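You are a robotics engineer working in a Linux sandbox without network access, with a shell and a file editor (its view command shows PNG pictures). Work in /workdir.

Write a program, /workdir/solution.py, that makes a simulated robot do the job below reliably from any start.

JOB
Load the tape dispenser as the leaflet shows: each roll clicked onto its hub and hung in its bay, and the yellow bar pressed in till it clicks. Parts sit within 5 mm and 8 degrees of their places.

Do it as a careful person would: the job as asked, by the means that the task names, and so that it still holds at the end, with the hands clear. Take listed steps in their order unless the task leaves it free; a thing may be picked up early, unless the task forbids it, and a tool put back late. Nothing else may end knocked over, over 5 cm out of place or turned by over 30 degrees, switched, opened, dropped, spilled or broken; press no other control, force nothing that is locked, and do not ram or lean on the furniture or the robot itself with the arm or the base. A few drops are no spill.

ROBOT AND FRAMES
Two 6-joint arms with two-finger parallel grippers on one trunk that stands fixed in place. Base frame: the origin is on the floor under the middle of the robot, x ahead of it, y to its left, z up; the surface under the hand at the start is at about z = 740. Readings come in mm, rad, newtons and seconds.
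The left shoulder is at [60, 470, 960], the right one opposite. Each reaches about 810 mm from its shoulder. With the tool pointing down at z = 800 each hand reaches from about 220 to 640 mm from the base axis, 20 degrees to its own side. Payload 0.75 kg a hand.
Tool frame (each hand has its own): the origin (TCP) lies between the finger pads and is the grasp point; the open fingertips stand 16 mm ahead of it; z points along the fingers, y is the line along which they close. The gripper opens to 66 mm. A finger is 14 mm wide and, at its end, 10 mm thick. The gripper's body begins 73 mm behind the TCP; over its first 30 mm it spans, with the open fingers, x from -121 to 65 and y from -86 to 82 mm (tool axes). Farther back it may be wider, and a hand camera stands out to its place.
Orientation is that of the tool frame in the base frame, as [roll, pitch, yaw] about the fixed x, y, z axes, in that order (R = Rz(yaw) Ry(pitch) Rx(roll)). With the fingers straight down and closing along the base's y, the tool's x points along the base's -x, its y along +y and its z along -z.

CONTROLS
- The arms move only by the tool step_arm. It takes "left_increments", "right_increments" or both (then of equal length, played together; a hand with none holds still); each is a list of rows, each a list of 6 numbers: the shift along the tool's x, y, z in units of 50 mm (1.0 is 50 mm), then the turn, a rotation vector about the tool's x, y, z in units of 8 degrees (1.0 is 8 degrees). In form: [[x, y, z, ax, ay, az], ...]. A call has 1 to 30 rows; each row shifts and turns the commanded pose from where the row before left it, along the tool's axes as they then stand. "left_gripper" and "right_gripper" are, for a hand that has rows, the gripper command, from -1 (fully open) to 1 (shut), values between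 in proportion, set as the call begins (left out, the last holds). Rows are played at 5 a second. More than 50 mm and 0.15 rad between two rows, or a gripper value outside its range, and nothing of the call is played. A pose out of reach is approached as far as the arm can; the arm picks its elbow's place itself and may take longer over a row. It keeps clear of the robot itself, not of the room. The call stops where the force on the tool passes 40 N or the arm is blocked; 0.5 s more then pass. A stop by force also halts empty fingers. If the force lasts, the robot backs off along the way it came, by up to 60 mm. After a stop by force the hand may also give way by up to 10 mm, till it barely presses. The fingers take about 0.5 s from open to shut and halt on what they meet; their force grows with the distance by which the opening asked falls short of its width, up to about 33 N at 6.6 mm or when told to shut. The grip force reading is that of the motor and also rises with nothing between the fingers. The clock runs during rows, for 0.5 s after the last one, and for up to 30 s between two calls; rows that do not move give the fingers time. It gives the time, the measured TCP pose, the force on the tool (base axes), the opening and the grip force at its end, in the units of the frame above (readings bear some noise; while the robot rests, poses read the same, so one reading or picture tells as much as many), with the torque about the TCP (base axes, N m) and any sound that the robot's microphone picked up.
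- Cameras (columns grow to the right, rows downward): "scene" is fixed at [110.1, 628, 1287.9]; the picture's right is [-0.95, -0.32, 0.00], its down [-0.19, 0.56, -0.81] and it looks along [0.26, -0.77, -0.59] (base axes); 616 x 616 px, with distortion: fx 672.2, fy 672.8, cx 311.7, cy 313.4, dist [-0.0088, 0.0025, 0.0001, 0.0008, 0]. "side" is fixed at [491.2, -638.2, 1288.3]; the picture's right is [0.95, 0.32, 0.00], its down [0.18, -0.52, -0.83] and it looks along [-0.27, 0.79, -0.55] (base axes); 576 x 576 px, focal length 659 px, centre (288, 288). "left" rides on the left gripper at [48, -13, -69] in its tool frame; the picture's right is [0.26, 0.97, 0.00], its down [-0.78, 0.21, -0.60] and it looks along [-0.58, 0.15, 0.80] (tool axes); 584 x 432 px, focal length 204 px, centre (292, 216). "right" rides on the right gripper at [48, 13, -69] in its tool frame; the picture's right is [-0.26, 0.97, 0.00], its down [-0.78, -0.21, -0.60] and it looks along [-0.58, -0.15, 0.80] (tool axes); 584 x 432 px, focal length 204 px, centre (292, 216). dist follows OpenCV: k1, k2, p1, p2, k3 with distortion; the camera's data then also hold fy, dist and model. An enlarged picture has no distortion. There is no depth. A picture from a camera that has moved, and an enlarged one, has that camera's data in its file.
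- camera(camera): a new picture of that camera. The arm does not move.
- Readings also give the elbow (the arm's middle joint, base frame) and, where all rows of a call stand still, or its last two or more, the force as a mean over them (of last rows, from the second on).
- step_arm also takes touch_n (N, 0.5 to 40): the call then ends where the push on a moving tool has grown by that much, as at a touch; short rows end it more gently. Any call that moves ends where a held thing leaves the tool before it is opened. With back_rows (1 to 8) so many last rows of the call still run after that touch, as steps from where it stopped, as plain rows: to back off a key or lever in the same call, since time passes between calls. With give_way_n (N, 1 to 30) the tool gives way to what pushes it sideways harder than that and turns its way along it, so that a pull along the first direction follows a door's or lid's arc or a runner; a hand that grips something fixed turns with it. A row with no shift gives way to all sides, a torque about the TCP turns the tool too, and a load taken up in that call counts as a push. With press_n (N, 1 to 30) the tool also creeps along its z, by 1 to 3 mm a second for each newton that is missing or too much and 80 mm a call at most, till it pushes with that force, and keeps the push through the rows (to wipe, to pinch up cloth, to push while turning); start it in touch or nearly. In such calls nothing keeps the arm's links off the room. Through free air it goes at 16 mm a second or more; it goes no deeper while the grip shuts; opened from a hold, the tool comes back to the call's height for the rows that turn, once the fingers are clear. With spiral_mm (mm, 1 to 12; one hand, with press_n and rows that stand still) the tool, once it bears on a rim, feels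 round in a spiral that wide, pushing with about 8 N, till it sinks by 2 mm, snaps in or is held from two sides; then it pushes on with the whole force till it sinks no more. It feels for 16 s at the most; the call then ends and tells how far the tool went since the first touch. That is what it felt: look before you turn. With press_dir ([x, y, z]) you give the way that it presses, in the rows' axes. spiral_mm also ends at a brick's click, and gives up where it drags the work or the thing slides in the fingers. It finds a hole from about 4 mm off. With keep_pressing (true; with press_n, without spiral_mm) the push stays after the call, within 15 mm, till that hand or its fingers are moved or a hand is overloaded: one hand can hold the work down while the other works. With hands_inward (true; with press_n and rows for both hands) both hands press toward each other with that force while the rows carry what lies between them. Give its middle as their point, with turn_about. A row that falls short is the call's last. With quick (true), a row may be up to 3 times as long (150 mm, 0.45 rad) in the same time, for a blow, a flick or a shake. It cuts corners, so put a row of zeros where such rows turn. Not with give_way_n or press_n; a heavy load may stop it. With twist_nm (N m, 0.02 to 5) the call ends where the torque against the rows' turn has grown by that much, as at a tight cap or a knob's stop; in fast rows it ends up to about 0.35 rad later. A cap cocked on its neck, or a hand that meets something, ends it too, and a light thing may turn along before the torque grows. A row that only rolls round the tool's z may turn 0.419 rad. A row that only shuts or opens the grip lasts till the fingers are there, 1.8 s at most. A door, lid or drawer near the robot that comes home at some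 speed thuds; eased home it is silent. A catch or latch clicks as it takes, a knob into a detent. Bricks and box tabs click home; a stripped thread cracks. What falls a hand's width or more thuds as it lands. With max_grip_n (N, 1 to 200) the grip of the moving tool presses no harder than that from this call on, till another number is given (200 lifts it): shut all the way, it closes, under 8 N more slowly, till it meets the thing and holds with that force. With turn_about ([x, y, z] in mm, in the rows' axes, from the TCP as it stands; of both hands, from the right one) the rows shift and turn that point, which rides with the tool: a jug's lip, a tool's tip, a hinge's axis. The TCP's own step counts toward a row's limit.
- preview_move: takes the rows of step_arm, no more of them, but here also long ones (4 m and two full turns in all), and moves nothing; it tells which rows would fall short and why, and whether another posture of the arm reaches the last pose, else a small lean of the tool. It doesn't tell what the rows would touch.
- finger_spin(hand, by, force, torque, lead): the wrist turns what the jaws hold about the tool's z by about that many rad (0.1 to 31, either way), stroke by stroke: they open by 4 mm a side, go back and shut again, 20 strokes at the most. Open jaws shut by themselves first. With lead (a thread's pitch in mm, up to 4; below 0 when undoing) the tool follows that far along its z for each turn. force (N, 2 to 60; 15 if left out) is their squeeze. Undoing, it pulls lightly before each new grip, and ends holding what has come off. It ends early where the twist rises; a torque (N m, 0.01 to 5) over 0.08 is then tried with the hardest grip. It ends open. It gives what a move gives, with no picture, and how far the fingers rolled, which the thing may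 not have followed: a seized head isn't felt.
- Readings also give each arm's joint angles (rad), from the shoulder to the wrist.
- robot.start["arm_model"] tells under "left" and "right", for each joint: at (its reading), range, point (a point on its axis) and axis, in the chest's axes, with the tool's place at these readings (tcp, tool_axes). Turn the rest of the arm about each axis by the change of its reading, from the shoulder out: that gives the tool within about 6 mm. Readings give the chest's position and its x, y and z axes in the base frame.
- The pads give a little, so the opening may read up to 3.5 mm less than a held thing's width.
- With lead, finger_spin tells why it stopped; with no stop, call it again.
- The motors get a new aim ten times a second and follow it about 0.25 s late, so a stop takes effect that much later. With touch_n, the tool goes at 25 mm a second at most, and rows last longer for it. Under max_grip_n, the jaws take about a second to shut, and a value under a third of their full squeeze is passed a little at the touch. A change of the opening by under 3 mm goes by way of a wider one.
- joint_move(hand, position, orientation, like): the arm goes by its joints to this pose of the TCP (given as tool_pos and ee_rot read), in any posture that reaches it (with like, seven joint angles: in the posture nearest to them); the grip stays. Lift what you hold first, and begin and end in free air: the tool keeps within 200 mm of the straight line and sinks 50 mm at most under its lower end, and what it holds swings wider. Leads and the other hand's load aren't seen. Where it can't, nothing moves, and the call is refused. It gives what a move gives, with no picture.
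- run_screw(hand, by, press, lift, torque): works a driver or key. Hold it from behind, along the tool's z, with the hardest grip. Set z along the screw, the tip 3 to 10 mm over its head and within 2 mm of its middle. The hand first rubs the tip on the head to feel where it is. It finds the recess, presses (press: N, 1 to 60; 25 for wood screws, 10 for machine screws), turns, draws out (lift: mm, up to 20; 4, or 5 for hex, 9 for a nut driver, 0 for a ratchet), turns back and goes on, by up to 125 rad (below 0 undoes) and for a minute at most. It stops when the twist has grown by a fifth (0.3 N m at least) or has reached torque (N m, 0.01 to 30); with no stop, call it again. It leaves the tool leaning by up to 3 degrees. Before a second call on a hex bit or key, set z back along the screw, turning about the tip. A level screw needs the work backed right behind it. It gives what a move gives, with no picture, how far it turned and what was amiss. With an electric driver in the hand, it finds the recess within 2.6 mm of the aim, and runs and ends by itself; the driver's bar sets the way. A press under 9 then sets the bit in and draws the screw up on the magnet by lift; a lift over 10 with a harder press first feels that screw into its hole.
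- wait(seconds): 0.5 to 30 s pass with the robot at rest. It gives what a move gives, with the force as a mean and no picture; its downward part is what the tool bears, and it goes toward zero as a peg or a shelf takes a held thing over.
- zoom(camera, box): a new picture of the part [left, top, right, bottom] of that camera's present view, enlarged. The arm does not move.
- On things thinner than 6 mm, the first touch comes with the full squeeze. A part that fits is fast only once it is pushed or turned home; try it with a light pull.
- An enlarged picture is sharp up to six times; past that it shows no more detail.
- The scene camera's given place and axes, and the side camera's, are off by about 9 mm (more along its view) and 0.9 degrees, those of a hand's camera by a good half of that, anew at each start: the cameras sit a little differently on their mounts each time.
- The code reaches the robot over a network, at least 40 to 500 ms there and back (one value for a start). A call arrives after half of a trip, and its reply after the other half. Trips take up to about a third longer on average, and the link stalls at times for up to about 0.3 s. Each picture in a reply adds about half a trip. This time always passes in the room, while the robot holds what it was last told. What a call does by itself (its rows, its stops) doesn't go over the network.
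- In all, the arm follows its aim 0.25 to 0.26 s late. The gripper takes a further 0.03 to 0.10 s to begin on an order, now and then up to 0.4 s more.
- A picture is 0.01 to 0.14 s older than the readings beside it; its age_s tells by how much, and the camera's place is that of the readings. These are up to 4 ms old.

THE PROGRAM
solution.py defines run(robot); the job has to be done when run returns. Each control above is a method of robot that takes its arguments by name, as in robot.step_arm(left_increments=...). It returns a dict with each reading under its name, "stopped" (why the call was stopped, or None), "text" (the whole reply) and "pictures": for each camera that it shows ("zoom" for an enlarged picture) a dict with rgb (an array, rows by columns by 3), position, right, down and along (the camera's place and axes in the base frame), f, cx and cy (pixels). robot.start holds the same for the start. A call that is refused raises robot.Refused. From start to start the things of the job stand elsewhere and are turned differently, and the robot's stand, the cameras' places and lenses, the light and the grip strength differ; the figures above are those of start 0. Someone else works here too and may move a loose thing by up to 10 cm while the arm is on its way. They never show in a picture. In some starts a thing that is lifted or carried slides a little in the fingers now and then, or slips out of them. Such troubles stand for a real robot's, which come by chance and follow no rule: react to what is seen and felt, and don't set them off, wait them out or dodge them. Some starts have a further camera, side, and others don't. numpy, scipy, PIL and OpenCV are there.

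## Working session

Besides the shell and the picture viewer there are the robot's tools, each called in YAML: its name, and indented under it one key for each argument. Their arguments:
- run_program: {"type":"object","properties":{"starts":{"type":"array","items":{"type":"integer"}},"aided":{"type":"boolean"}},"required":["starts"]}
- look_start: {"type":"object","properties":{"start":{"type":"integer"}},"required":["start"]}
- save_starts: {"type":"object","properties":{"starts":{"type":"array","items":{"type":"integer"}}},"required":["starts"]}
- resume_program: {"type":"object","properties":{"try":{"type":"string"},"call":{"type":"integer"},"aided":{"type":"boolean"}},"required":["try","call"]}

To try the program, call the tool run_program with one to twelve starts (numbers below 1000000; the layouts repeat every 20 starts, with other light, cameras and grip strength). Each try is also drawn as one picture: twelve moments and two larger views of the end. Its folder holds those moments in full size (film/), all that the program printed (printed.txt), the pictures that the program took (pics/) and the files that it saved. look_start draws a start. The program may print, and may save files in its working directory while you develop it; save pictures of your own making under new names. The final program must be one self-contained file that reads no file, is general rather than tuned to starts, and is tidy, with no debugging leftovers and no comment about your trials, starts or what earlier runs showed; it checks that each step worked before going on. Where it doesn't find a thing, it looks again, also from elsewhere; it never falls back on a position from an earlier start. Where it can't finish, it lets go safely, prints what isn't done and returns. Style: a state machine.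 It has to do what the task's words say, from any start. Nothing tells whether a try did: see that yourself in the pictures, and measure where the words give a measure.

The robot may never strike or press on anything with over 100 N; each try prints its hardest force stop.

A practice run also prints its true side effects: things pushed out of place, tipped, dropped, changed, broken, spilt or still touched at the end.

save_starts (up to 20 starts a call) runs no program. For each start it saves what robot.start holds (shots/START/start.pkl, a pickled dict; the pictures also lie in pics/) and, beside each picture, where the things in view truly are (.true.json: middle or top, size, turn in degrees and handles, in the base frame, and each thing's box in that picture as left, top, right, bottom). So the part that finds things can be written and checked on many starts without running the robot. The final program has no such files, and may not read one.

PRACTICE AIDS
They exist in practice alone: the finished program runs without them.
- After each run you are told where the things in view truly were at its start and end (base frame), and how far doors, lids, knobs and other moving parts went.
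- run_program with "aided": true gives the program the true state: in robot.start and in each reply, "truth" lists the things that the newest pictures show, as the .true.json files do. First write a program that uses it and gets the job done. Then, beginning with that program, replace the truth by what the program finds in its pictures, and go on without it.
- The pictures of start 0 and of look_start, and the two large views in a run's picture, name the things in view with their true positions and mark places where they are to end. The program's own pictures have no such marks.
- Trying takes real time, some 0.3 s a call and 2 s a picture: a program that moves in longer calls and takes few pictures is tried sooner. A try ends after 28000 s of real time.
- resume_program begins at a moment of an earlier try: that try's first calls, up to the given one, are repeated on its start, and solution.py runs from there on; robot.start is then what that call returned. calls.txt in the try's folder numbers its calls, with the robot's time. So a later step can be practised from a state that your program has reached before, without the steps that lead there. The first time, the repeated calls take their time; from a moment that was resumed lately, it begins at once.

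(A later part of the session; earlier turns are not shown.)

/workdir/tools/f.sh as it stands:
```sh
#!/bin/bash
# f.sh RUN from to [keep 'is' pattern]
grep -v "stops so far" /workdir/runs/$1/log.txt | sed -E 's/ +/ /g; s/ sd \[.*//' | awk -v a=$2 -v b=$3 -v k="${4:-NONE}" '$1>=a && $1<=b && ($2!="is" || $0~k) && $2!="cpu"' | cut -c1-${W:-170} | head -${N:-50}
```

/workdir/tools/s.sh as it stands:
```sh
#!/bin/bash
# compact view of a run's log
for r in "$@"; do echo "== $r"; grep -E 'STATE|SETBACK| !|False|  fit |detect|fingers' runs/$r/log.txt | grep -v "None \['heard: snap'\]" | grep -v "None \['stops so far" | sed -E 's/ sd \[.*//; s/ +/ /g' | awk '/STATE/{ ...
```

run_program:
  starts: [6,27,28,29,30,31,32,33,34,35]
  aided: true

```text
start 6: the program ran to its end; ended at 1039 s after 504 calls; force stops 0; side effects: none; picture: runs/029_start6/film.png
truly, at the start (base frame, mm): tape dispenser middle [485.0, -39.0, 785.0], turned -91.0 degrees; narrow hub middle [565.0, 100.0, 793.0], turned -90.0 degrees; wide hub middle [565.0, -180.0, 799.0], turned -90.0 degrees; double-sided tape roll middle [434.0, 120.0, 752.0], turned -76.0 degrees; kraft tape roll middle [394.0, -211.0, 758.0], turned 80.0 degrees; tape rest bar middle [598.0, -45.0, 753.0], turned -91.0 degrees; kraft snack box lid lip middle [395.0, -372.0, 744.0], turned to 12.0 degrees (shut 90.0, open 0.0); kraft snack box left lid corner flap middle [304.0, -372.0, 743.0], turned to -0.0 degrees (shut 90.0, open 0.0); kraft snack box left lid tongue middle [303.0, -408.0, 744.0], turned to -0.0 degrees (shut 36.0, open 0.0); kraft snack box lid middle [395.0, -445.0, 740.0], turned to -0.0 degrees (shut 90.0, open 0.0); kraft snack box left lid skirt middle [306.0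, -446.0, 743.0], turned to 12.0 degrees (shut 90.0, open 0.0); kraft snack box right lid corner flap middle [486.0, -372.0, 743.0], turned to -0.0 degrees (shut 90.0, open 0.0); kraft snack box right lid tongue middle [487.0, -408.0, 744.0], turned to -0.0 degrees (shut 36.0, open 0.0); strawberry drink middle [412.0, 229.0, 782.0], turned -20.0 degrees; kraft snack box right lid skirt middle [484.0, -446.0, 743.0], turned to 12.0 degrees (shut 90.0, open 0.0); mango drink middle [482.0, 229.0, 782.0], turned -20.0 degrees
truly, at the end (base frame, mm): tape dispenser middle [447.0, -32.0, 785.0], turned -92.0 degrees; narrow hub middle [467.0, 5.0, 812.0], turned 178.0 degrees; wide hub middle [465.0, -62.0, 812.0], turned 179.0 degrees; double-sided tape roll middle [467.0, 4.0, 812.0], turned -2.0 degrees; kraft tape roll middle [465.0, -60.0, 812.0], turned -1.0 degrees; tape rest bar middle [383.0, -30.0, 807.0], turned -91.0 degrees; strawberry drink middle [412.0, 365.0, 782.0], turned -90.0 degrees; mango drink middle [412.0, 297.0, 782.0], turned -90.0 degrees; kraft snack box left lid tongue middle [303.0, -408.0, 744.0], turned to -0.0 degrees (shut 36.0, open 0.0); kraft snack box left lid corner flap middle [304.0, -372.0, 743.0], turned to -0.0 degrees (shut 90.0, open 0.0); kraft snack box left lid skirt middle [306.0, -446.0, 743.0], turned to 12.0 degrees (shut 90.0, open 0.0); kraft snack box lid lip middle [395.0, -372.0, 744.0], turned to 12.0 degrees (shut 90.0, open 0.0); mango drink middle [482.0, 365.0, 782.0], turned -55.0 degrees; kraft snack box lid middle [395.0, -445.0, 740.0], turned to -0.0 degrees (shut 90.0, open 0.0); strawberry drink middle [482.0, 297.0, 782.0], turned -55.0 degrees; strawberry drink middle [412.0, 229.0, 782.0],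 turned -20.0 degrees
truly, parts that move: kraft snack box lid lip turns from 90 (shut) to 0 (open) degrees: 12 at the start, 12 to 12 on the way, 12 at the end; kraft snack box left lid corner flap turns from 90 (shut) to 0 (open) degrees: -0 at the start, -0 to -0 on the way, -0 at the end; kraft snack box left lid tongue turns from 36 (shut) to 0 (open) degrees: -0 at the start, -0 to -0 on the way, -0 at the end; kraft snack box lid turns from 90 (shut) to 0 (open) degrees: -0 at the start, -0 to -0 on the way, -0 at the end; kraft snack box left lid skirt turns from 90 (shut) to 0 (open) degrees: 12 at the start, 12 to 12 on the way, 12 at the end; kraft snack box right lid corner flap turns from 90 (shut) to 0 (open) degrees: -0 at the start, -0 to -0 on the way, -0 at the end; kraft snack box right lid tongue turns from 36 (shut) to 0 (open) degrees: -0 at the start, -0 to -0 on the way, -0 at the end; kraft snack box right lid skirt turns from 90 (shut) to 0 (open) degrees: 12 at the start, 12 to 12 on the way, 12 at the end
Setback: the kraft reel slipped from the right hand.
Setback: the left arm was stopped: stopped in row 1 (right hand): the held thing left the tool; the commanded pose is now the measured one.
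Setback: the kraft reel slipped from the right hand.
Setback: the left arm was stopped: stopped in row 1 (right hand): the held thing left the tool; the commanded pose is now the measured one.
The dispenser is loaded.

start 27: the program ran to its end; ended at 819 s after 351 calls; force stops 0; side effects: none; picture: runs/029_start27/film.png
truly, at the start (base frame, mm): tape dispenser middle [430.0, 98.0, 785.0], turned -91.0 degrees; narrow hub middle [515.0, 250.0, 793.0], turned -90.0 degrees; wide hub middle [515.0, -30.0, 799.0], turned -90.0 degrees; double-sided tape roll middle [403.0, 269.0, 752.0], turned -88.0 degrees; kraft tape roll middle [390.0, -54.0, 758.0], turned -83.0 degrees; tape rest bar middle [541.0, 107.0, 753.0], turned -88.0 degrees; kraft snack box lid lip middle [345.0, -222.0, 744.0], turned to 12.0 degrees (shut 90.0, open 0.0); kraft snack box left lid corner flap middle [254.0, -222.0, 743.0], turned to -0.0 degrees (shut 90.0, open 0.0); kraft snack box right lid corner flap middle [436.0, -222.0, 743.0], turned to -0.0 degrees (shut 90.0, open 0.0); kraft snack box left lid tongue middle [253.0, -258.0, 744.0], turned to -0.0 degrees (shut 36.0, open 0.0); kraft snack box right lid tongue middle [437.0, -258.0, 744.0], turned to -0.0 degrees (shut 36.0, open 0.0); kraft snack box lid middle [345.0, -295.0, 740.0], turned to -0.0 degrees (shut 90.0, open 0.0); kraft snack box left lid skirt middle [256.0, -296.0, 743.0], turned to 12.0 degrees (shut 90.0, open 0.0); kraft snack box right lid skirt middle [434.0, -296.0, 743.0], turned to 12.0 degrees (shut 90.0, open 0.0); strawberry drink middle [362.0, 379.0, 782.0], turned -20.0 degrees; kraft snack box back wall middle [345.0, -386.0, 740.0], turned to -0.0 degrees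 (shut 90.0, open 0.0)
truly, at the end (base frame, mm): tape dispenser middle [430.0, 98.0, 785.0], turned -91.0 degrees; narrow hub middle [449.0, 134.0, 812.0], turned -2.0 degrees; wide hub middle [447.0, 67.0, 812.0], turned -1.0 degrees; double-sided tape roll middle [449.0, 132.0, 812.0], turned -2.0 degrees; kraft tape roll middle [447.0, 68.0, 812.0], turned -1.0 degrees; tape rest bar middle [366.0, 99.0, 807.0], turned -91.0 degrees; strawberry drink middle [362.0, 379.0, 782.0], turned -20.0 degrees; mango drink middle [362.0, 447.0, 782.0], turned -90.0 degrees; mango drink middle [432.0, 379.0, 782.0], turned -20.0 degrees; strawberry drink middle [432.0, 447.0, 782.0], turned -55.0 degrees; strawberry drink middle [362.0, 515.0, 782.0], turned -90.0 degrees; mango drink middle [432.0, 515.0, 782.0], turned -55.0 degrees; kraft snack box back wall middle [345.0, -386.0, 740.0], turned to -0.0 degrees (shut 90.0, open 0.0); kraft snack box middle [345.0, -475.0, 740.0], turned 0.0 degrees; kraft snack box left back corner flap middle [261.0, -390.0, 740.0], turned to 0.0 degrees (shut 90.0, open 0.0); kraft snack box left back tongue middle [229.0, -436.0, 750.0], turned to -0.0 degrees (shut 65.0, open 0.0)
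truly, parts that move: kraft snack box lid lip turns from 90 (shut) to 0 (open) degrees: 12 at the start, 12 to 12 on the way, 12 at the end; kraft snack box left lid corner flap turns from 90 (shut) to 0 (open) degrees: -0 at the start, -0 to -0 on the way, -0 at the end; kraft snack box right lid corner flap turns from 90 (shut) to 0 (open) degrees: -0 at the start, -0 to -0 on the way, -0 at the end; kraft snack box left lid tongue turns from 36 (shut) to 0 (open) degrees: -0 at the start, -0 to -0 on the way, -0 at the end; kraft snack box right lid tongue turns from 36 (shut) to 0 (open) degrees: -0 at the start, -0 to -0 on the way, -0 at the end; kraft snack box lid turns from 90 (shut) to 0 (open) degrees: -0 at the start, -0 to -0 on the way, -0 at the end; kraft snack box left lid skirt turns from 90 (shut) to 0 (open) degrees: 12 at the start, 12 to 12 on the way, 12 at the end; kraft snack box right lid skirt turns from 90 (shut) to 0 (open) degrees: 12 at the start, 12 to 12 on the way, 12 at the end
The dispenser is loaded.

start 28: the program ran to its end; ended at 652 s after 353 calls; force stops 0; side effects: none; picture: runs/029_start28/film.png
truly, at the start (base frame, mm): tape dispenser middle [404.0, 3.0, 785.0], turned -97.0 degrees; narrow hub middle [515.0, 150.0, 793.0], turned -90.0 degrees; wide hub middle [515.0, -130.0, 799.0], turned -90.0 degrees; double-sided tape roll middle [362.0, 158.0, 752.0], turned -179.0 degrees; kraft tape roll middle [357.0, -166.0, 758.0], turned 141.0 degrees; tape rest bar middle [531.0, 23.0, 753.0], turned -79.0 degrees; kraft snack box right lid corner flap middle [436.0, -322.0, 743.0], turned to -0.0 degrees (shut 90.0, open 0.0); kraft snack box right lid tongue middle [437.0, -358.0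, 744.0], turned to -0.0 degrees (shut 36.0, open 0.0); kraft snack box right lid skirt middle [434.0, -396.0, 743.0], turned to 12.0 degrees (shut 90.0, open 0.0); strawberry drink middle [362.0, 279.0, 782.0], turned -20.0 degrees; kraft snack box lid lip middle [345.0, -322.0, 744.0], turned to 12.0 degrees (shut 90.0, open 0.0); kraft snack box lid middle [345.0, -395.0, 740.0], turned to -0.0 degrees (shut 90.0, open 0.0); mango drink middle [432.0, 279.0, 782.0], turned -20.0 degrees; kraft snack box right back corner flap middle [429.0, -490.0, 740.0], turned to 0.0 degrees (shut 90.0, open 0.0); mango drink middle [362.0, 347.0, 782.0], turned -90.0 degrees; kraft snack box back wall middle [345.0, -486.0, 740.0], turned to -0.0 degrees (shut 90.0, open 0.0)
truly, at the end (base frame, mm): tape dispenser middle [404.0, 3.0, 785.0], turned -97.0 degrees; narrow hub middle [427.0, 39.0, 812.0], turned 173.0 degrees; wide hub middle [419.0, -30.0, 812.0], turned -7.0 degrees; double-sided tape roll middle [427.0, 37.0, 812.0], turned 173.0 degrees; kraft tape roll middle [419.0, -29.0, 812.0], turned 173.0 degrees; tape rest bar middle [341.0, 10.0, 807.0], turned -97.0 degrees; strawberry drink middle [362.0, 415.0, 782.0], turned -90.0 degrees; mango drink middle [362.0, 347.0, 782.0], turned -90.0 degrees; mango drink middle [432.0, 415.0, 782.0], turned -55.0 degrees; strawberry drink middle [432.0, 347.0, 782.0], turned -55.0 degrees; strawberry drink middle [362.0, 279.0, 782.0], turned -20.0 degrees; kraft snack box lid middle [345.0, -395.0, 740.0], turned to -0.0 degrees (shut 90.0, open 0.0); mango drink middle [432.0, 279.0, 782.0], turned -20.0 degrees; kraft snack box lid lip middle [345.0, -322.0, 744.0], turned to 12.0 degrees (shut 90.0, open 0.0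); strawberry drink middle [502.0, 415.0, 782.0], turned 15.0 degrees; kraft snack box left lid skirt middle [256.0, -396.0, 743.0], turned to 12.0 degrees (shut 90.0, open 0.0)
truly, parts that move: kraft snack box right lid corner flap turns from 90 (shut) to 0 (open) degrees: -0 at the start, -0 to -0 on the way, -0 at the end; kraft snack box right lid tongue turns from 36 (shut) to 0 (open) degrees: -0 at the start, -0 to -0 on the way, -0 at the end; kraft snack box right lid skirt turns from 90 (shut) to 0 (open) degrees: 12 at the start, 12 to 12 on the way, 12 at the end; kraft snack box lid lip turns from 90 (shut) to 0 (open) degrees: 12 at the start, 12 to 12 on the way, 12 at the end; kraft snack box lid turns from 90 (shut) to 0 (open) degrees: -0 at the start, -0 to -0 on the way, -0 at the end; kraft snack box right back corner flap turns from 90 (shut) to 0 (open) degrees: 0 at the start, 0 to 0 on the way, 0 at the end; kraft snack box back wall turns from 90 (shut) to 0 (open) degrees: -0 at the start, -0 to -0 on the way, -0 at the end; kraft snack box left lid skirt turns from 90 (shut) to 0 (open) degrees: 12 at the start, 12 to 12 on the way, 12 at the end
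Setback: the kraft roll has been moved.
The dispenser is loaded.

start 29: the program ran to its end; ended at 649 s after 333 calls; force stops 0; side effects: none; picture: runs/029_start29/film.png
truly, at the start (base frame, mm): tape dispenser middle [380.0, 11.0, 785.0], turned -97.0 degrees; narrow hub middle [465.0, 150.0, 793.0], turned -90.0 degrees; wide hub middle [465.0, -130.0, 799.0], turned -90.0 degrees; double-sided tape roll middle [341.0, 169.0, 752.0], turned -8.0 degrees; kraft tape roll middle [318.0, -151.0, 758.0], turned 40.0 degrees; tape rest bar middle [497.0, 14.0, 753.0], turned -91.0 degrees; kraft snack box right lid corner flap middle [386.0, -322.0, 743.0], turned to -0.0 degrees (shut 90.0, open 0.0); kraft snack box right lid tongue middle [387.0, -358.0, 744.0], turned to -0.0 degrees (shut 36.0, open 0.0); kraft snack box right lid skirt middle [384.0, -396.0, 743.0], turned to 12.0 degrees (shut 90.0, open 0.0); leaflet middle [614.0, -490.0, 873.0], turned -90.0 degrees; strawberry drink middle [312.0, 279.0, 782.0], turned -20.0 degrees; mango drink middle [382.0, 279.0, 782.0], turned -20.0 degrees; kraft snack box lid lip middle [295.0, -322.0, 744.0], turned to 12.0 degrees (shut 90.0, open 0.0); kraft snack box lid middle [295.0, -395.0, 740.0], turned to -0.0 degrees (shut 90.0, open 0.0); kraft snack box right back corner flap middle [379.0, -490.0, 740.0], turned to 0.0 degrees (shut 90.0, open 0.0); kraft snack box right back tongue middle [411.0, -536.0, 750.0], turned to -0.0 degrees (shut 65.0, open 0.0)
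truly, at the end (base frame, mm): tape dispenser middle [380.0, 11.0, 785.0], turned -97.0 degrees; narrow hub middle [402.0, 45.0, 812.0], turned 173.0 degrees; wide hub middle [394.0, -21.0, 812.0], turned -7.0 degrees; double-sided tape roll middle [402.0, 43.0, 812.0], turned -7.0 degrees; kraft tape roll middle [394.0, -20.0, 812.0], turned 173.0 degrees; tape rest bar middle [316.0, 19.0, 807.0], turned -97.0 degrees; strawberry drink middle [312.0, 415.0, 782.0], turned -90.0 degrees; mango drink middle [382.0, 415.0, 782.0], turned -55.0 degrees; mango drink middle [312.0, 347.0, 782.0], turned -90.0 degrees; strawberry drink middle [382.0, 347.0, 782.0], turned -55.0 degrees; strawberry drink middle [452.0, 415.0, 782.0], turned 15.0 degrees; strawberry drink middle [312.0, 279.0, 782.0], turned -20.0 degrees; mango drink middle [452.0, 347.0, 782.0], turned 15.0 degrees; mango drink middle [382.0, 279.0, 782.0], turned -20.0 degrees; kraft snack box right lid skirt middle [384.0, -396.0, 743.0], turned to 12.0 degrees (shut 90.0, open 0.0); kraft snack box right lid tongue middle [387.0, -358.0, 744.0], turned to -0.0 degrees (shut 36.0, open 0.0)
truly, parts that move: kraft snack box right lid corner flap turns from 90 (shut) to 0 (open) degrees: -0 at the start, -0 to -0 on the way, -0 at the end; kraft snack box right lid tongue turns from 36 (shut) to 0 (open) degrees: -0 at the start, -0 to -0 on the way, -0 at the end; kraft snack box right lid skirt turns from 90 (shut) to 0 (open) degrees: 12 at the start, 12 to 12 on the way, 12 at the end; kraft snack box lid lip turns from 90 (shut) to 0 (open) degrees: 12 at the start, 12 to 12 on the way, 12 at the end; kraft snack box lid turns from 90 (shut) to 0 (open) degrees: -0 at the start, -0 to -0 on the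 way, -0 at the end; kraft snack box right back corner flap turns from 90 (shut) to 0 (open) degrees: 0 at the start, 0 to 0 on the way, 0 at the end; kraft snack box right back tongue turns from 65 (shut) to 0 (open) degrees: -0 at the start, -0 to -0 on the way, -0 at the end; kraft snack box back wall turns from 90 (shut) to 0 (open) degrees: -0 at the start, -0 to -0 on the way, -0 at the end
The dispenser is loaded.

start 30: the program ran to its end; ended at 809 s after 383 calls; force stops 0; side effects: none; picture: runs/029_start30/film.png
truly, at the start (base frame, mm): tape dispenser middle [424.0, 110.0, 785.0], turned -90.0 degrees; narrow hub middle [515.0, 250.0, 793.0], turned -90.0 degrees; wide hub middle [515.0, -30.0, 799.0], turned -90.0 degrees; double-sided tape roll middle [385.0, 273.0, 752.0], turned -73.0 degrees; kraft tape roll middle [382.0, -50.0, 758.0], turned 49.0 degrees; tape rest bar middle [549.0, 101.0, 753.0], turned -98.0 degrees; kraft drinks carrier middle [405.0, 650.0, 765.0], turned -90.0 degrees; kraft snack box lid lip middle [345.0, -222.0, 744.0], turned to 12.0 degrees (shut 90.0, open 0.0); kraft snack box left lid corner flap middle [254.0, -222.0, 743.0], turned to -0.0 degrees (shut 90.0, open 0.0); kraft snack box right lid corner flap middle [436.0, -222.0, 743.0], turned to -0.0 degrees (shut 90.0, open 0.0); kraft snack box left lid tongue middle [253.0, -258.0, 744.0], turned to -0.0 degrees (shut 36.0, open 0.0); kraft snack box right lid tongue middle [437.0, -258.0, 744.0], turned to -0.0 degrees (shut 36.0, open 0.0); strawberry drink middle [362.0, 515.0, 782.0], turned -90.0 degrees; kraft snack box lid middle [345.0, -295.0, 740.0], turned to -0.0 degrees (shut 90.0, open 0.0); kraft snack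 box left lid skirt middle [256.0, -296.0, 743.0], turned to 12.0 degrees (shut 90.0, open 0.0); kraft snack box right lid skirt middle [434.0, -296.0, 743.0], turned to 12.0 degrees (shut 90.0, open 0.0)
truly, at the end (base frame, mm): tape dispenser middle [424.0, 110.0, 785.0], turned -90.0 degrees; narrow hub middle [442.0, 146.0, 812.0], turned -180.0 degrees; wide hub middle [443.0, 78.0, 812.0], turned 180.0 degrees; double-sided tape roll middle [442.0, 145.0, 812.0], turned -180.0 degrees; kraft tape roll middle [443.0, 80.0, 812.0], turned 180.0 degrees; tape rest bar middle [360.0, 110.0, 807.0], turned -90.0 degrees; strawberry drink middle [362.0, 379.0, 782.0], turned -20.0 degrees; mango drink middle [362.0, 447.0, 782.0], turned -90.0 degrees; mango drink middle [432.0, 379.0, 782.0], turned -20.0 degrees; strawberry drink middle [432.0, 447.0, 782.0], turned -55.0 degrees; strawberry drink middle [362.0, 515.0, 782.0], turned -90.0 degrees; kraft snack box back wall middle [345.0, -386.0, 740.0], turned to -0.0 degrees (shut 90.0, open 0.0); mango drink middle [432.0, 515.0, 782.0], turned -55.0 degrees; kraft snack box middle [345.0, -475.0, 740.0], turned 0.0 degrees; kraft snack box left back corner flap middle [261.0, -390.0, 740.0], turned to 0.0 degrees (shut 90.0, open 0.0); kraft snack box left back tongue middle [229.0, -436.0, 750.0], turned to -0.0 degrees (shut 65.0, open 0.0)
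truly, parts that move: kraft snack box lid lip turns from 90 (shut) to 0 (open) degrees: 12 at the start, 12 to 12 on the way, 12 at the end; kraft snack box left lid corner flap turns from 90 (shut) to 0 (open) degrees: -0 at the start, -0 to -0 on the way, -0 at the end; kraft snack box right lid corner flap turns from 90 (shut) to 0 (open) degrees: -0 at the start, -0 to -0 on the way, -0 at the end; kraft snack box left lid tongue turns from 36 (shut) to 0 (open) degrees: -0 at the start, -0 to -0 on the way, -0 at the end; kraft snack box right lid tongue turns from 36 (shut) to 0 (open) degrees: -0 at the start, -0 to -0 on the way, -0 at the end; kraft snack box lid turns from 90 (shut) to 0 (open) degrees: -0 at the start, -0 to -0 on the way, -0 at the end; kraft snack box left lid skirt turns from 90 (shut) to 0 (open) degrees: 12 at the start, 12 to 12 on the way, 12 at the end; kraft snack box right lid skirt turns from 90 (shut) to 0 (open) degrees: 12 at the start, 12 to 12 on the way, 12 at the end
Setback: the white roll is not where it was.
The dispenser is loaded.

start 31: the program ran to its end; ended at 636 s after 342 calls; force stops 0; side effects: none; picture: runs/029_start31/film.png
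truly, at the start (base frame, mm): tape dispenser middle [371.0, 71.0, 785.0], turned -89.0 degrees; narrow hub middle [465.0, 200.0, 793.0], turned -90.0 degrees; wide hub middle [465.0, -80.0, 799.0], turned -90.0 degrees; double-sided tape roll middle [349.0, 217.0, 752.0], turned -90.0 degrees; kraft tape roll middle [328.0, -110.0, 758.0], turned 57.0 degrees; tape rest bar middle [479.0, 48.0, 753.0], turned -89.0 degrees; strawberry drink middle [312.0, 329.0, 782.0], turned -20.0 degrees; mango drink middle [382.0, 329.0, 782.0], turned -20.0 degrees; kraft snack box lid lip middle [295.0, -272.0, 744.0], turned to 12.0 degrees (shut 90.0, open 0.0); kraft snack box right lid corner flap middle [386.0, -272.0, 743.0], turned to -0.0 degrees (shut 90.0, open 0.0); kraft snack box left lid corner flap middle [204.0, -272.0, 743.0], turned to -0.0 degrees (shut 90.0, open 0.0); kraft snack box right lid tongue middle [387.0, -308.0, 744.0], turned to -0.0 degrees (shut 36.0, open 0.0); mango drink middle [312.0, 397.0, 782.0], turned -90.0 degrees; strawberry drink middle [382.0, 397.0, 782.0], turned -55.0 degrees; leaflet middle [630.0, 53.0, 873.0], turned -90.0 degrees; kraft snack box left lid tongue middle [203.0, -308.0, 744.0], turned to -0.0 degrees (shut 36.0, open 0.0)
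truly, at the end (base frame, mm): tape dispenser middle [371.0, 71.0, 785.0], turned -89.0 degrees; narrow hub middle [388.0, 109.0, 812.0], turned -177.0 degrees; wide hub middle [390.0, 42.0, 812.0], turned 1.0 degrees; double-sided tape roll middle [388.0, 108.0, 812.0], turned -177.0 degrees; kraft tape roll middle [390.0, 43.0, 812.0], turned -179.0 degrees; tape rest bar middle [307.0, 70.0, 807.0], turned -88.0 degrees; mango drink middle [312.0, 397.0, 782.0], turned -90.0 degrees; strawberry drink middle [382.0, 397.0, 782.0], turned -55.0 degrees; strawberry drink middle [312.0, 465.0, 782.0], turned -90.0 degrees; strawberry drink middle [312.0, 329.0, 782.0], turned -20.0 degrees; mango drink middle [382.0, 465.0, 782.0], turned -55.0 degrees; mango drink middle [382.0, 329.0, 782.0], turned -20.0 degrees; mango drink middle [452.0, 397.0, 782.0], turned 15.0 degrees; strawberry drink middle [452.0, 465.0, 782.0], turned 15.0 degrees; kraft snack box right lid skirt middle [385.0, -345.0, 743.0], turned to 12.0 degrees (shut 90.0, open 0.0); kraft snack box back wall middle [295.0, -436.0, 740.0], turned to -0.0 degrees (shut 90.0, open 0.0)
truly, parts that move: kraft snack box lid lip turns from 90 (shut) to 0 (open) degrees: 12 at the start, 12 to 12 on the way, 12 at the end; kraft snack box right lid corner flap turns from 90 (shut) to 0 (open) degrees: -0 at the start, -0 to -0 on the way, -0 at the end; kraft snack box left lid corner flap turns from 90 (shut) to 0 (open) degrees: -0 at the start, -0 to -0 on the way, -0 at the end; kraft snack box right lid tongue turns from 36 (shut) to 0 (open) degrees: -0 at the start, -0 to -0 on the way, -0 at the end; kraft snack box left lid tongue turns from 36 (shut) to 0 (open) degrees: -0 at the start,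 -0 to -0 on the way, -0 at the end; kraft snack box right lid skirt turns from 90 (shut) to 0 (open) degrees: 12 at the start, 12 to 12 on the way, 12 at the end; kraft snack box back wall turns from 90 (shut) to 0 (open) degrees: -0 at the start, -0 to -0 on the way, -0 at the end; kraft snack box right back corner flap turns from 90 (shut) to 0 (open) degrees: 0 at the start, 0 to 0 on the way, 0 at the end
The dispenser is loaded.

start 32: the program ran to its end; ended at 650 s after 339 calls; force stops 0; side effects: none; picture: runs/029_start32/film.png
truly, at the start (base frame, mm): tape dispenser middle [319.0, 73.0, 785.0], turned -2.0 degrees; narrow hub middle [465.0, 200.0, 793.0], turned -90.0 degrees; wide hub middle [465.0, -80.0, 799.0], turned -90.0 degrees; double-sided tape roll middle [358.0, 233.0, 752.0], turned -91.0 degrees; kraft tape roll middle [345.0, -112.0, 758.0], turned -81.0 degrees; tape rest bar middle [419.0, 65.0, 753.0], turned -83.0 degrees; strawberry drink middle [312.0, 329.0, 782.0], turned -20.0 degrees; mango drink middle [382.0, 329.0, 782.0], turned -20.0 degrees; leaflet middle [627.0, 58.0, 873.0], turned -89.0 degrees; mango drink middle [312.0, 397.0, 782.0], turned -90.0 degrees; strawberry drink middle [382.0, 397.0, 782.0], turned -55.0 degrees; kraft snack box lid lip middle [295.0, -272.0, 744.0], turned to 12.0 degrees (shut 90.0, open 0.0); kraft snack box left lid corner flap middle [204.0, -272.0, 743.0], turned to -0.0 degrees (shut 90.0, open 0.0); mango drink middle [452.0, 397.0, 782.0], turned 15.0 degrees; kraft snack box left lid tongue middle [203.0, -308.0, 744.0], turned to -0.0 degrees (shut 36.0, open 0.0); kraft snack box right lid corner flap middle [386.0, -272.0, 743.0], turned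 to -0.0 degrees (shut 90.0, open 0.0)
truly, at the end (base frame, mm): tape dispenser middle [319.0, 73.0, 785.0], turned -2.0 degrees; narrow hub middle [284.0, 92.0, 812.0], turned -92.0 degrees; wide hub middle [349.0, 91.0, 812.0], turned 88.0 degrees; double-sided tape roll middle [285.0, 92.0, 812.0], turned -92.0 degrees; kraft tape roll middle [347.0, 91.0, 812.0], turned 88.0 degrees; tape rest bar middle [317.0, 9.0, 807.0], turned -2.0 degrees; mango drink middle [312.0, 397.0, 782.0], turned -90.0 degrees; strawberry drink middle [382.0, 397.0, 782.0], turned -55.0 degrees; strawberry drink middle [312.0, 465.0, 782.0], turned -90.0 degrees; mango drink middle [382.0, 465.0, 782.0], turned -55.0 degrees; strawberry drink middle [312.0, 329.0, 782.0], turned -20.0 degrees; mango drink middle [382.0, 329.0, 782.0], turned -20.0 degrees; mango drink middle [452.0, 397.0, 782.0], turned 15.0 degrees; strawberry drink middle [452.0, 465.0, 782.0], turned 15.0 degrees; kraft snack box right lid skirt middle [384.0, -346.0, 743.0], turned to 12.0 degrees (shut 90.0, open 0.0); kraft snack box right back corner flap middle [379.0, -440.0, 740.0], turned to 0.0 degrees (shut 90.0, open 0.0)
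truly, parts that move: kraft snack box lid lip turns from 90 (shut) to 0 (open) degrees: 12 at the start, 12 to 12 on the way, 12 at the end; kraft snack box left lid corner flap turns from 90 (shut) to 0 (open) degrees: -0 at the start, -0 to -0 on the way, -0 at the end; kraft snack box left lid tongue turns from 36 (shut) to 0 (open) degrees: -0 at the start, -0 to -0 on the way, -0 at the end; kraft snack box right lid corner flap turns from 90 (shut) to 0 (open) degrees: -0 at the start, -0 to -0 on the way, -0 at the end; kraft snack box right lid skirt turns from 90 (shut) to 0 (open) degrees: 12 at the start, 12 to 12 on the way, 12 at the end; kraft snack box back wall turns from 90 (shut) to 0 (open) degrees: -0 at the start, -0 to -0 on the way, -0 at the end; kraft snack box right back corner flap turns from 90 (shut) to 0 (open) degrees: 0 at the start, 0 to 0 on the way, 0 at the end; kraft snack box lid turns from 90 (shut) to 0 (open) degrees: -0 at the start, -0 to -0 on the way, -0 at the end
The dispenser is loaded.

start 33: the program ran to its end; ended at 706 s after 347 calls; force stops 0; side effects: none; picture: runs/029_start33/film.png
truly, at the start (base frame, mm): tape dispenser middle [444.0, 57.0, 785.0], turned -93.0 degrees; narrow hub middle [515.0, 200.0, 793.0], turned -90.0 degrees; wide hub middle [515.0, -80.0, 799.0], turned -90.0 degrees; double-sided tape roll middle [395.0, 217.0, 752.0], turned 7.0 degrees; kraft tape roll middle [373.0, -109.0, 758.0], turned -160.0 degrees; tape rest bar middle [552.0, 60.0, 753.0], turned -90.0 degrees; kraft snack box lid lip middle [345.0, -272.0, 744.0], turned to 12.0 degrees (shut 90.0, open 0.0); kraft snack box right lid corner flap middle [436.0, -272.0, 743.0], turned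 to -0.0 degrees (shut 90.0, open 0.0); kraft snack box right lid tongue middle [437.0, -308.0, 744.0], turned to -0.0 degrees (shut 36.0, open 0.0); kraft snack box left lid corner flap middle [254.0, -272.0, 743.0], turned to -0.0 degrees (shut 90.0, open 0.0); kraft snack box lid middle [345.0, -345.0, 740.0], turned to -0.0 degrees (shut 90.0, open 0.0); kraft snack box left lid tongue middle [253.0, -308.0, 744.0], turned to -0.0 degrees (shut 36.0, open 0.0); kraft snack box right lid skirt middle [434.0, -346.0, 743.0], turned to 12.0 degrees (shut 90.0, open 0.0); kraft snack box left lid skirt middle [256.0, -346.0, 743.0], turned to 12.0 degrees (shut 90.0, open 0.0); kraft snack box back wall middle [345.0, -436.0, 740.0], turned to -0.0 degrees (shut 90.0, open 0.0); strawberry drink middle [362.0, 329.0, 782.0], turned -20.0 degrees
truly, at the end (base frame, mm): tape dispenser middle [444.0, 57.0, 785.0], turned -93.0 degrees; narrow hub middle [463.0, 92.0, 812.0], turned 177.0 degrees; wide hub middle [460.0, 25.0, 812.0], turned -3.0 degrees; double-sided tape roll middle [463.0, 91.0, 812.0], turned 177.0 degrees; kraft tape roll middle [460.0, 26.0, 812.0], turned -3.0 degrees; tape rest bar middle [380.0, 61.0, 807.0], turned -93.0 degrees; mango drink middle [362.0, 397.0, 782.0], turned -90.0 degrees; strawberry drink middle [362.0, 465.0, 782.0], turned -90.0 degrees; strawberry drink middle [362.0, 329.0, 782.0], turned -20.0 degrees; strawberry drink middle [432.0, 397.0, 782.0], turned -55.0 degrees; mango drink middle [432.0, 465.0, 782.0], turned -55.0 degrees; mango drink middle [432.0, 329.0, 782.0], turned -20.0 degrees; kraft snack box back wall middle [345.0, -436.0, 740.0], turned to -0.0 degrees (shut 90.0, open 0.0); kraft snack box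 lid middle [345.0, -345.0, 740.0], turned to -0.0 degrees (shut 90.0, open 0.0); mango drink middle [502.0, 397.0, 782.0], turned 15.0 degrees; kraft snack box left back corner flap middle [261.0, -440.0, 740.0], turned to 0.0 degrees (shut 90.0, open 0.0)
truly, parts that move: kraft snack box lid lip turns from 90 (shut) to 0 (open) degrees: 12 at the start, 12 to 12 on the way, 12 at the end; kraft snack box right lid corner flap turns from 90 (shut) to 0 (open) degrees: -0 at the start, -0 to -0 on the way, -0 at the end; kraft snack box right lid tongue turns from 36 (shut) to 0 (open) degrees: -0 at the start, -0 to -0 on the way, -0 at the end; kraft snack box left lid corner flap turns from 90 (shut) to 0 (open) degrees: -0 at the start, -0 to -0 on the way, -0 at the end; kraft snack box lid turns from 90 (shut) to 0 (open) degrees: -0 at the start, -0 to -0 on the way, -0 at the end; kraft snack box left lid tongue turns from 36 (shut) to 0 (open) degrees: -0 at the start, -0 to -0 on the way, -0 at the end; kraft snack box right lid skirt turns from 90 (shut) to 0 (open) degrees: 12 at the start, 12 to 12 on the way, 12 at the end; kraft snack box left lid skirt turns from 90 (shut) to 0 (open) degrees: 12 at the start, 12 to 12 on the way, 12 at the end
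The dispenser is loaded.

start 34: the program ran to its end; ended at 1502 s after 679 calls; force stops 0; side effects: none; picture: runs/029_start34/film.png
truly, at the start (base frame, mm): tape dispenser middle [425.0, 6.0, 785.0], turned -86.0 degrees; narrow hub middle [515.0, 150.0, 793.0], turned -90.0 degrees; wide hub middle [515.0, -130.0, 799.0], turned -90.0 degrees; double-sided tape roll middle [385.0, 162.0, 752.0], turned -156.0 degrees; kraft tape roll middle [390.0, -220.0, 758.0], turned -90.0 degrees; tape rest bar middle [551.0, -5.0, 753.0], turned -90.0 degrees; kraft drinks carrier middle [405.0, 550.0, 765.0], turned -90.0 degrees; strawberry drink middle [362.0, 415.0, 782.0], turned -90.0 degrees; mango drink middle [432.0, 415.0, 782.0], turned -55.0 degrees; strawberry drink middle [502.0, 415.0, 782.0], turned 15.0 degrees; leaflet middle [671.0, 550.0, 873.0], turned -90.0 degrees; kraft snack box lid lip middle [345.0, -322.0, 744.0], turned to 12.0 degrees (shut 90.0, open 0.0); kraft snack box right lid corner flap middle [436.0, -322.0, 743.0], turned to -0.0 degrees (shut 90.0, open 0.0); mango drink middle [362.0, 347.0, 782.0], turned -90.0 degrees; kraft snack box right lid tongue middle [437.0, -358.0, 744.0], turned to -0.0 degrees (shut 36.0, open 0.0); kraft snack box left lid corner flap middle [254.0, -322.0, 743.0], turned to -0.0 degrees (shut 90.0, open 0.0)
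truly, at the end (base frame, mm): tape dispenser middle [425.0, 6.0, 785.0], turned -86.0 degrees; narrow hub middle [440.0, 43.0, 812.0], turned -175.0 degrees; wide hub middle [445.0, -23.0, 812.0], turned -175.0 degrees; double-sided tape roll middle [440.0, 42.0, 812.0], turned -175.0 degrees; kraft tape roll middle [445.0, -22.0, 812.0], turned -175.0 degrees; tape rest bar middle [361.0, 1.0, 807.0], turned -86.0 degrees; strawberry drink middle [362.0, 415.0, 782.0], turned -90.0 degrees; mango drink middle [362.0, 347.0, 782.0], turned -90.0 degrees; mango drink middle [432.0, 415.0, 782.0], turned -55.0 degrees; strawberry drink middle [432.0, 347.0, 782.0], turned -55.0 degrees; strawberry drink middle [362.0, 279.0, 782.0], turned -20.0 degrees; mango drink middle [429.0, 284.0, 782.0], turned -26.0 degrees; kraft snack box lid middle [345.0, -395.0, 740.0], turned to -0.0 degrees (shut 90.0, open 0.0); strawberry drink middle [502.0, 415.0, 782.0], turned 15.0 degrees; kraft snack box lid lip middle [345.0, -322.0, 744.0], turned to 12.0 degrees (shut 90.0, open 0.0); kraft snack box left lid skirt middle [256.0, -396.0, 743.0], turned to 12.0 degrees (shut 90.0, open 0.0)
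truly, parts that move: kraft snack box lid lip turns from 90 (shut) to 0 (open) degrees: 12 at the start, 12 to 12 on the way, 12 at the end; kraft snack box right lid corner flap turns from 90 (shut) to 0 (open) degrees: -0 at the start, -0 to -0 on the way, -0 at the end; kraft snack box right lid tongue turns from 36 (shut) to 0 (open) degrees: -0 at the start, -0 to -0 on the way, -0 at the end; kraft snack box left lid corner flap turns from 90 (shut) to 0 (open) degrees: -0 at the start, -0 to -0 on the way, -0 at the end; kraft snack box lid turns from 90 (shut) to 0 (open) degrees: -0 at the start, -0 to -0 on the way, -0 at the end; kraft snack box left lid skirt turns from 90 (shut) to 0 (open) degrees: 12 at the start, 12 to 12 on the way, 12 at the end; kraft snack box left lid tongue turns from 36 (shut) to 0 (open) degrees: -0 at the start, -0 to -0 on the way, -0 at the end; kraft snack box right lid skirt turns from 90 (shut) to 0 (open) degrees: 12 at the start, 12 to 12 on the way, 12 at the end
Setback: the left hand does not get to its place.
Setback: the left arm cannot reach that far.
Setback: the white reel slipped from the left hand.
Setback: the kraft reel slipped from the right hand.
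Setback: the left arm was stopped: stopped in row 1 (right hand): the held thing left the tool; the commanded pose is now the measured one.
Setback: the kraft reel slipped from the right hand.
Setback: the left arm was stopped: stopped in row 1 (right hand): the held thing left the tool; the commanded pose is now the measured one.
Setback: the kraft reel slipped from the right hand.
Setback: the left arm was stopped: stopped in row 2 (right hand): the held thing left the tool; the commanded pose is now the measured one.
The dispenser is loaded.

start 35: the program ran to its end; ended at 750 s after 360 calls; force stops 0; side effects: none; picture: runs/029_start35/film.png
truly, at the start (base frame, mm): tape dispenser middle [494.0, 172.0, 785.0], turned -93.0 degrees; narrow hub middle [565.0, 300.0, 793.0], turned -90.0 degrees; wide hub middle [565.0, 20.0, 799.0], turned -90.0 degrees; double-sided tape roll middle [423.0, 333.0, 752.0], turned -89.0 degrees; kraft tape roll middle [440.0, -15.0, 758.0], turned -164.0 degrees; tape rest bar middle [602.0, 160.0, 753.0], turned -90.0 degrees; kraft snack box left lid corner flap middle [304.0, -172.0, 743.0], turned to -0.0 degrees (shut 90.0, open 0.0); kraft snack box lid lip middle [395.0, -172.0, 744.0], turned to 12.0 degrees (shut 90.0, open 0.0); kraft snack box left lid tongue middle [303.0, -208.0, 744.0], turned to -0.0 degrees (shut 36.0, open 0.0); strawberry drink middle [412.0, 429.0, 782.0], turned -20.0 degrees; mango drink middle [482.0, 429.0, 782.0], turned -20.0 degrees; kraft snack box right lid corner flap middle [486.0, -172.0, 743.0], turned to -0.0 degrees (shut 90.0, open 0.0); kraft snack box left lid skirt middle [306.0, -246.0, 743.0], turned to 12.0 degrees (shut 90.0, open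 0.0); kraft snack box lid middle [395.0, -245.0, 740.0], turned to -0.0 degrees (shut 90.0, open 0.0); kraft snack box right lid tongue middle [487.0, -208.0, 744.0], turned to -0.0 degrees (shut 36.0, open 0.0); mango drink middle [412.0, 497.0, 782.0], turned -90.0 degrees
truly, at the end (base frame, mm): tape dispenser middle [494.0, 172.0, 785.0], turned -93.0 degrees; narrow hub middle [514.0, 208.0, 812.0], turned 178.0 degrees; wide hub middle [510.0, 141.0, 812.0], turned -2.0 degrees; double-sided tape roll middle [513.0, 207.0, 812.0], turned 178.0 degrees; kraft tape roll middle [510.0, 142.0, 812.0], turned -2.0 degrees; tape rest bar middle [430.0, 175.0, 807.0], turned -93.0 degrees; strawberry drink middle [412.0, 429.0, 782.0], turned -20.0 degrees; mango drink middle [412.0, 497.0, 782.0], turned -90.0 degrees; kraft snack box left back tongue middle [279.0, -386.0, 750.0], turned to -0.0 degrees (shut 65.0, open 0.0); kraft snack box left wall middle [296.0, -425.0, 747.0], turned to 12.0 degrees (shut 90.0, open 0.0); mango drink middle [482.0, 429.0, 782.0], turned -20.0 degrees; kraft snack box left front tongue middle [279.0, -464.0, 750.0], turned to -0.0 degrees (shut 65.0, open 0.0); kraft snack box middle [395.0, -425.0, 740.0], turned 0.0 degrees; kraft snack box left back corner flap middle [311.0, -340.0, 740.0], turned to 0.0 degrees (shut 90.0, open 0.0); kraft snack box back wall middle [395.0, -336.0, 740.0], turned to -0.0 degrees (shut 90.0, open 0.0); strawberry drink middle [482.0, 497.0, 782.0], turned -55.0 degrees
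truly, parts that move: kraft snack box left lid corner flap turns from 90 (shut) to 0 (open) degrees: -0 at the start, -0 to -0 on the way, -0 at the end; kraft snack box lid lip turns from 90 (shut) to 0 (open) degrees: 12 at the start, 12 to 12 on the way, 12 at the end; kraft snack box left lid tongue turns from 36 (shut) to 0 (open) degrees: -0 at the start, -0 to -0 on the way, -0 at the end; kraft snack box right lid corner flap turns from 90 (shut) to 0 (open) degrees: -0 at the start, -0 to -0 on the way, -0 at the end; kraft snack box left lid skirt turns from 90 (shut) to 0 (open) degrees: 12 at the start, 12 to 12 on the way, 12 at the end; kraft snack box lid turns from 90 (shut) to 0 (open) degrees: -0 at the start, -0 to -0 on the way, -0 at the end; kraft snack box right lid tongue turns from 36 (shut) to 0 (open) degrees: -0 at the start, -0 to -0 on the way, -0 at the end; kraft snack box right lid skirt turns from 90 (shut) to 0 (open) degrees: 12 at the start, 12 to 12 on the way, 12 at the end
The dispenser is loaded.
```

```bash
cd /workdir; N=40 tools/s.sh 029_start6 029_start34
```

```text
== 029_start6
0:begin 
0 fingers l True e0.85 c0.64 [-1.3 5.6 -6.9 0.3 -0.1 0.2]
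0 fingers r True e0.83 c0.69 [-5.3 -5. 5. 0.2 -0.2 0.3]
0:survey 
6 fit e0.68 c0.72 sh1.00
6 detect r dispenser True [483.4 -35.7 785. ] [ -0. 0. -90.1]
7 fit e0.64 c0.90 sh0.77
7 detect r narrow hub True [560.6 103.9 793. ] [-0. -0. -0.]
8 fit e0.74 c0.65 sh1.00
8 detect r white roll True [429.6 122. 752. ] [0. 0. 0.1]
9 fit e0.66 c0.88 sh0.62
9 detect r wide hub True [ 564.5 -175.4 799. ] [-0. -0. -0.1]
10 fit e0.77 c0.48 sh1.00
10 detect r kraft roll True [ 394.2 -209.5 758. ] [-0. 0. 0.]
11 fit e0.84 c0.45 sh0.98
11 detect r bar True [594.3 -40.2 753. ] [-0.1 0. 90.4]
11:survey 21:pick 21:make_room 50:pick 68:set_bar 90:pick 109:set_roll 129:press_roll 147:pick 163:hand_over 182:hang_reel 217:pick 233:set_roll 255:press_roll 274:pick 
287 SETBACK pick the kraft reel slipped from the right hand
287:recover 
288 ! step_arm stopped in row 1 (right hand): the held thing left the tool; the commanded pose is now the measured one ['stopped in row 1 (right hand): the held thing left the tool; the commanded pose
288 SETBACK recover the left arm was stopped: stopped in row 1 (right hand): the held thing left the tool; the commanded pose is now the measured one
288:recover 292:survey 
298 fit e0.76 c0.74 sh0.67
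298 fit e0.50 c0.97 sh0.80
299 fit e0.75 c0.74 sh0.68
299 fit e0.51 c0.78 sh0.80
300 fit e0.75 c0.74 sh0.68
300 fit e0.50 c0.79 sh0.80
300 detect r kraft reel True [ 562.8 -178.4 799. ] [-0. 0. 1.2]
301:examine 
305 fit e0.76 c0.63 sh1.00
305 fit e0.48 c0.95 sh1.00
305:pick 
319 ! step_arm None ['heard: pop']
319 SETBACK pick the kraft reel slipped from the right hand
319:recover 
320 ! step_arm stopped in row 1 (right hand): the held thing left the tool; the commanded pose is now the measured one ['stopped in row 1 (right hand): the held thing left the tool; the commanded pose
320 SETBACK recover the left arm was stopped: stopped in row 1 (right hand): the held thing left the tool; the commanded pose is now the measured one
320:recover 323:survey 
329 fit e0.71 c0.72 sh0.61

== 029_start34
0:begin 
0 fingers l True e0.85 c0.76 [-0.1 4.1 -8.1 -0.2 0. -0.3]
0 fingers r True e0.87 c0.67 [ 5.6 0.2 -9.7 0. 0.1 0. ]
0:survey 
6 fit e0.75 c0.60 sh1.00
6 detect r dispenser True [432.8 -3.5 785. ] [ -0. -0. -86.3]
7 fit e0.71 c0.86 sh0.95
7 detect r narrow hub True [523.8 139.5 793. ] [-0. 0. -0.1]
8 fit e0.83 c0.50 sh1.00
8 detect r white roll True [393.3 151.8 752. ] [ 0. 0. -0.1]
9 fit e0.76 c0.86 sh0.94
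9 detect r wide hub True [ 520.8 -140.6 799. ] [-0. 0. -0.]
10 fit e0.80 c0.06 sh1.00
11 fit e0.80 c0.06 sh1.00
11 detect r kraft roll False 
12 fit e0.85 c0.28 sh1.00
12 detect r bar True [556.5 -16.3 753. ] [-0.1 0. 89.8]
12:survey 
21 detect l kraft roll False 
22:survey 
31 fit e0.82 c0.07 sh1.00
32 fit e0.83 c0.07 sh1.00
32 detect r kraft roll False 
33:survey 
43 fit e0.74 c0.77 sh0.77
44 fit e0.73 c0.76 sh0.52
45 fit e0.71 c0.74 sh0.55
45 detect l kraft roll True [ 496.8 -272.7 857.8] [-170.1 65. 10.2]
46:examine 
52 fit e0.63 c0.65 sh1.00
53:pick 
75 SETBACK pick the left hand does not get to its place
75:recover 81:survey 
91 fit e0.30 c-0.10 sh0.68
91 fit e0.87 c-0.88 sh0.36
91 track r kraft roll False e0.87 c-0.88 sh0.36 [ 4.6 -6.5 -7.1 -1.1 13.1 -0. ]
92 fit e0.81 c0.07 sh1.00
93 fit e0.81 c0.07 sh1.00
93 detect r kraft roll False 
94:survey 
```

```bash
cd /workdir; N=60 W=150 tools/f.sh 029_start6 274 322 'kraft reel' | grep -vE "plan 0.[89].* [03] \[|track r (white|dis|bar)|fit e"; cat runs/029_start6/log.txt | grep -E "^(33[0-9]|3[4-9][0-9]) .*(plan .*w|grip|STATE|SETB)" | cut -c1-130 | head -30
```

```text
274 track r wide hub True e0.72 c0.83 sh0.70 [-0.1 0.1 0.2 -0.1 0.3 0. ]
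274 track r kraft roll True e0.83 c0.53 sh0.89 [-0.1 0.1 -0. 0. 0. 0. ]
274 is kraft reel None [ 563.5 -179.2 799.1] [-0. 0. -0.1] truth ([566.0, -179.0, 799.0], -90.0, 0)
274 STATE pick
274 plan 0.53 0 [0.0, 3.58]
274 plan 0.54 3 [0.0, 3.46]
274 plan 0.63 rw12 3 [0.16, 3.73, 0.0, 0.0, 0.0]
275 grip r 30.0 -> 29.8
277 travel r 2 calls [0.52, 0.78, 0.88, 0.02, 1.32, -0.08] miss [ 0.5 -0.7 -6.6 -1.5 6.3 2.1] tool [ 565.1 -178.2 908.3]
278 track r kraft reel True e0.73 c0.61 sh1.00 [ 0.8 0.2 0.3 0.3 -0.2 -0. ]
279 step r [ 0. -0.1 -15.4] miss [ 0.1 1.3 1.7 0.3 -0.2 -0.1] F [0.7 1.4 2.3] 29.8
280 step r [ -0.1 -1.4 -17.1] miss [ 0.4 -0.6 -1.4 -0.4 -0.1 0.1] F [2.4 1.6 2.2] 29.8
281 step r [ -0.3 0.5 -14. ] miss [-0.7 0.5 -1.6 0.1 0.1 -0. ] F [1.7 2.4 1.9] 29.8
282 track r kraft reel True e0.74 c0.63 sh0.87 [-0.2 0. 0.1 0. 0. 0.1]
283 step r [ 0.2 -0.3 -12.2] miss [ 0.2 0.3 1.7 0.2 -0.2 -0.1] F [0.7 0.3 2.4] 29.8
284 step r [ 0. -0.6 -14. ] miss [-0.4 0.3 -0.1 0.1 -0.2 0.3] F [1.8 0.4 2.2] 29.8
285 grip r 0 -> 10.5
286 step r [ 0. 0. 17.5] miss [-1.9 -1. -2.9 -0.2 0.4 0. ] F [ 0.2 0.2 -4.8] 10.5
287 step r [ 1.9 1. 20.4] miss [-0.3 -0.2 1.1 -0. 0.1 0.1] F [ 1.1 0.1 -3.9] 0.0
287 SETBACK pick the kraft reel slipped from the right hand
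287 is kraft reel right [ 562.2 -179.8 833.6] [-0.1 0.3 0.3] truth ([565.0, -180.0, 799.0], -95.0, 0)
287 STATE recover
288 ! step_arm stopped in row 1 (right hand): the held thing left the tool; the commanded pose is now the measured one ['stopped in row 1 (right hand)
288 SETBACK recover the left arm was stopped: stopped in row 1 (right hand): the held thing left the tool; the commanded pose is now the measured one
288 STATE recover
289 grip l 23.7 -> 23.6
290 grip r 13.0 -> 12.8
291 step r [ 0. 0. 17.9] miss [-2.8 -1.2 -9.1 -0.5 1.2 -0. ] F [-1.1 -0.3 -2.1] 12.8
292 step r [ 2.8 1.2 27. ] miss [-1.1 -0.3 -2.8 -0.1 0.4 0. ] F [ 2.6 2.5 -1.7] 12.8
292 STATE survey
294 travel r 2 calls [0.8, 0.38, 0.97, 0.0, 1.63, 0.79] miss [ 2.8 -27.8 -1.4 -2.8 -2.7 0.2] tool [ 395.2 -119.5 1098.6]
300 detect r kraft reel True [ 562.8 -178.4 799. ] [-0. 0. 1.2]
301 is kraft reel None [ 562.9 -178.3 799. ] [-0. 0. 1.2] truth ([565.0, -180.0, 799.0], -95.0, 0)
301 STATE examine
303 travel r 2 calls [0.52, 0.54, 1.02, 0.01, 1.38, 0.51] miss [-7.9 1.2 -2.7 2.5 -2.3 2.1] tool [ 535.4 -201.2 996.7]
305 examine r kraft reel True [ 564.6 -180. 799. ] [0. 0. 1.2]
305 is kraft reel None [ 564.6 -180. 799. ] [0. 0. 1.2] truth ([565.0, -180.0, 799.0], -95.0, 0)
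305 STATE pick
305 plan 0.53 0 [0.0, 3.57]
305 plan 0.54 3 [0.0, 3.46]
305 plan 0.64 rw12 0 [-0.15, 0.5, 0.0, 0.0, 0.0]
306 grip r 30.0 -> 30.0
308 travel r 2 calls [0.52, 0.79, 0.86, 0.01, 1.33, -0.01] miss [ 0.1 4.9 -7.5 -4. 2.4 -1.3] tool [ 567.2 -179.4 905.3]
309 track r kraft reel True e0.73 c0.61 sh1.00 [-0.6 0.2 0.8 0. 0. 0.1]
310 step r [ -0.6 0.1 -14.4] miss [ 0.4 0.7 1. 0.1 -0.1 0. ] F [-0.5 -1.9 0.5] 30.0
332 STATE examine
336 STATE press_bar
337    grip r 2.0 -> 2.2
364 STATE press_bar
365    grip r 2.0 -> 2.2
390 STATE press_bar
391    grip r 2.0 -> 2.2
```

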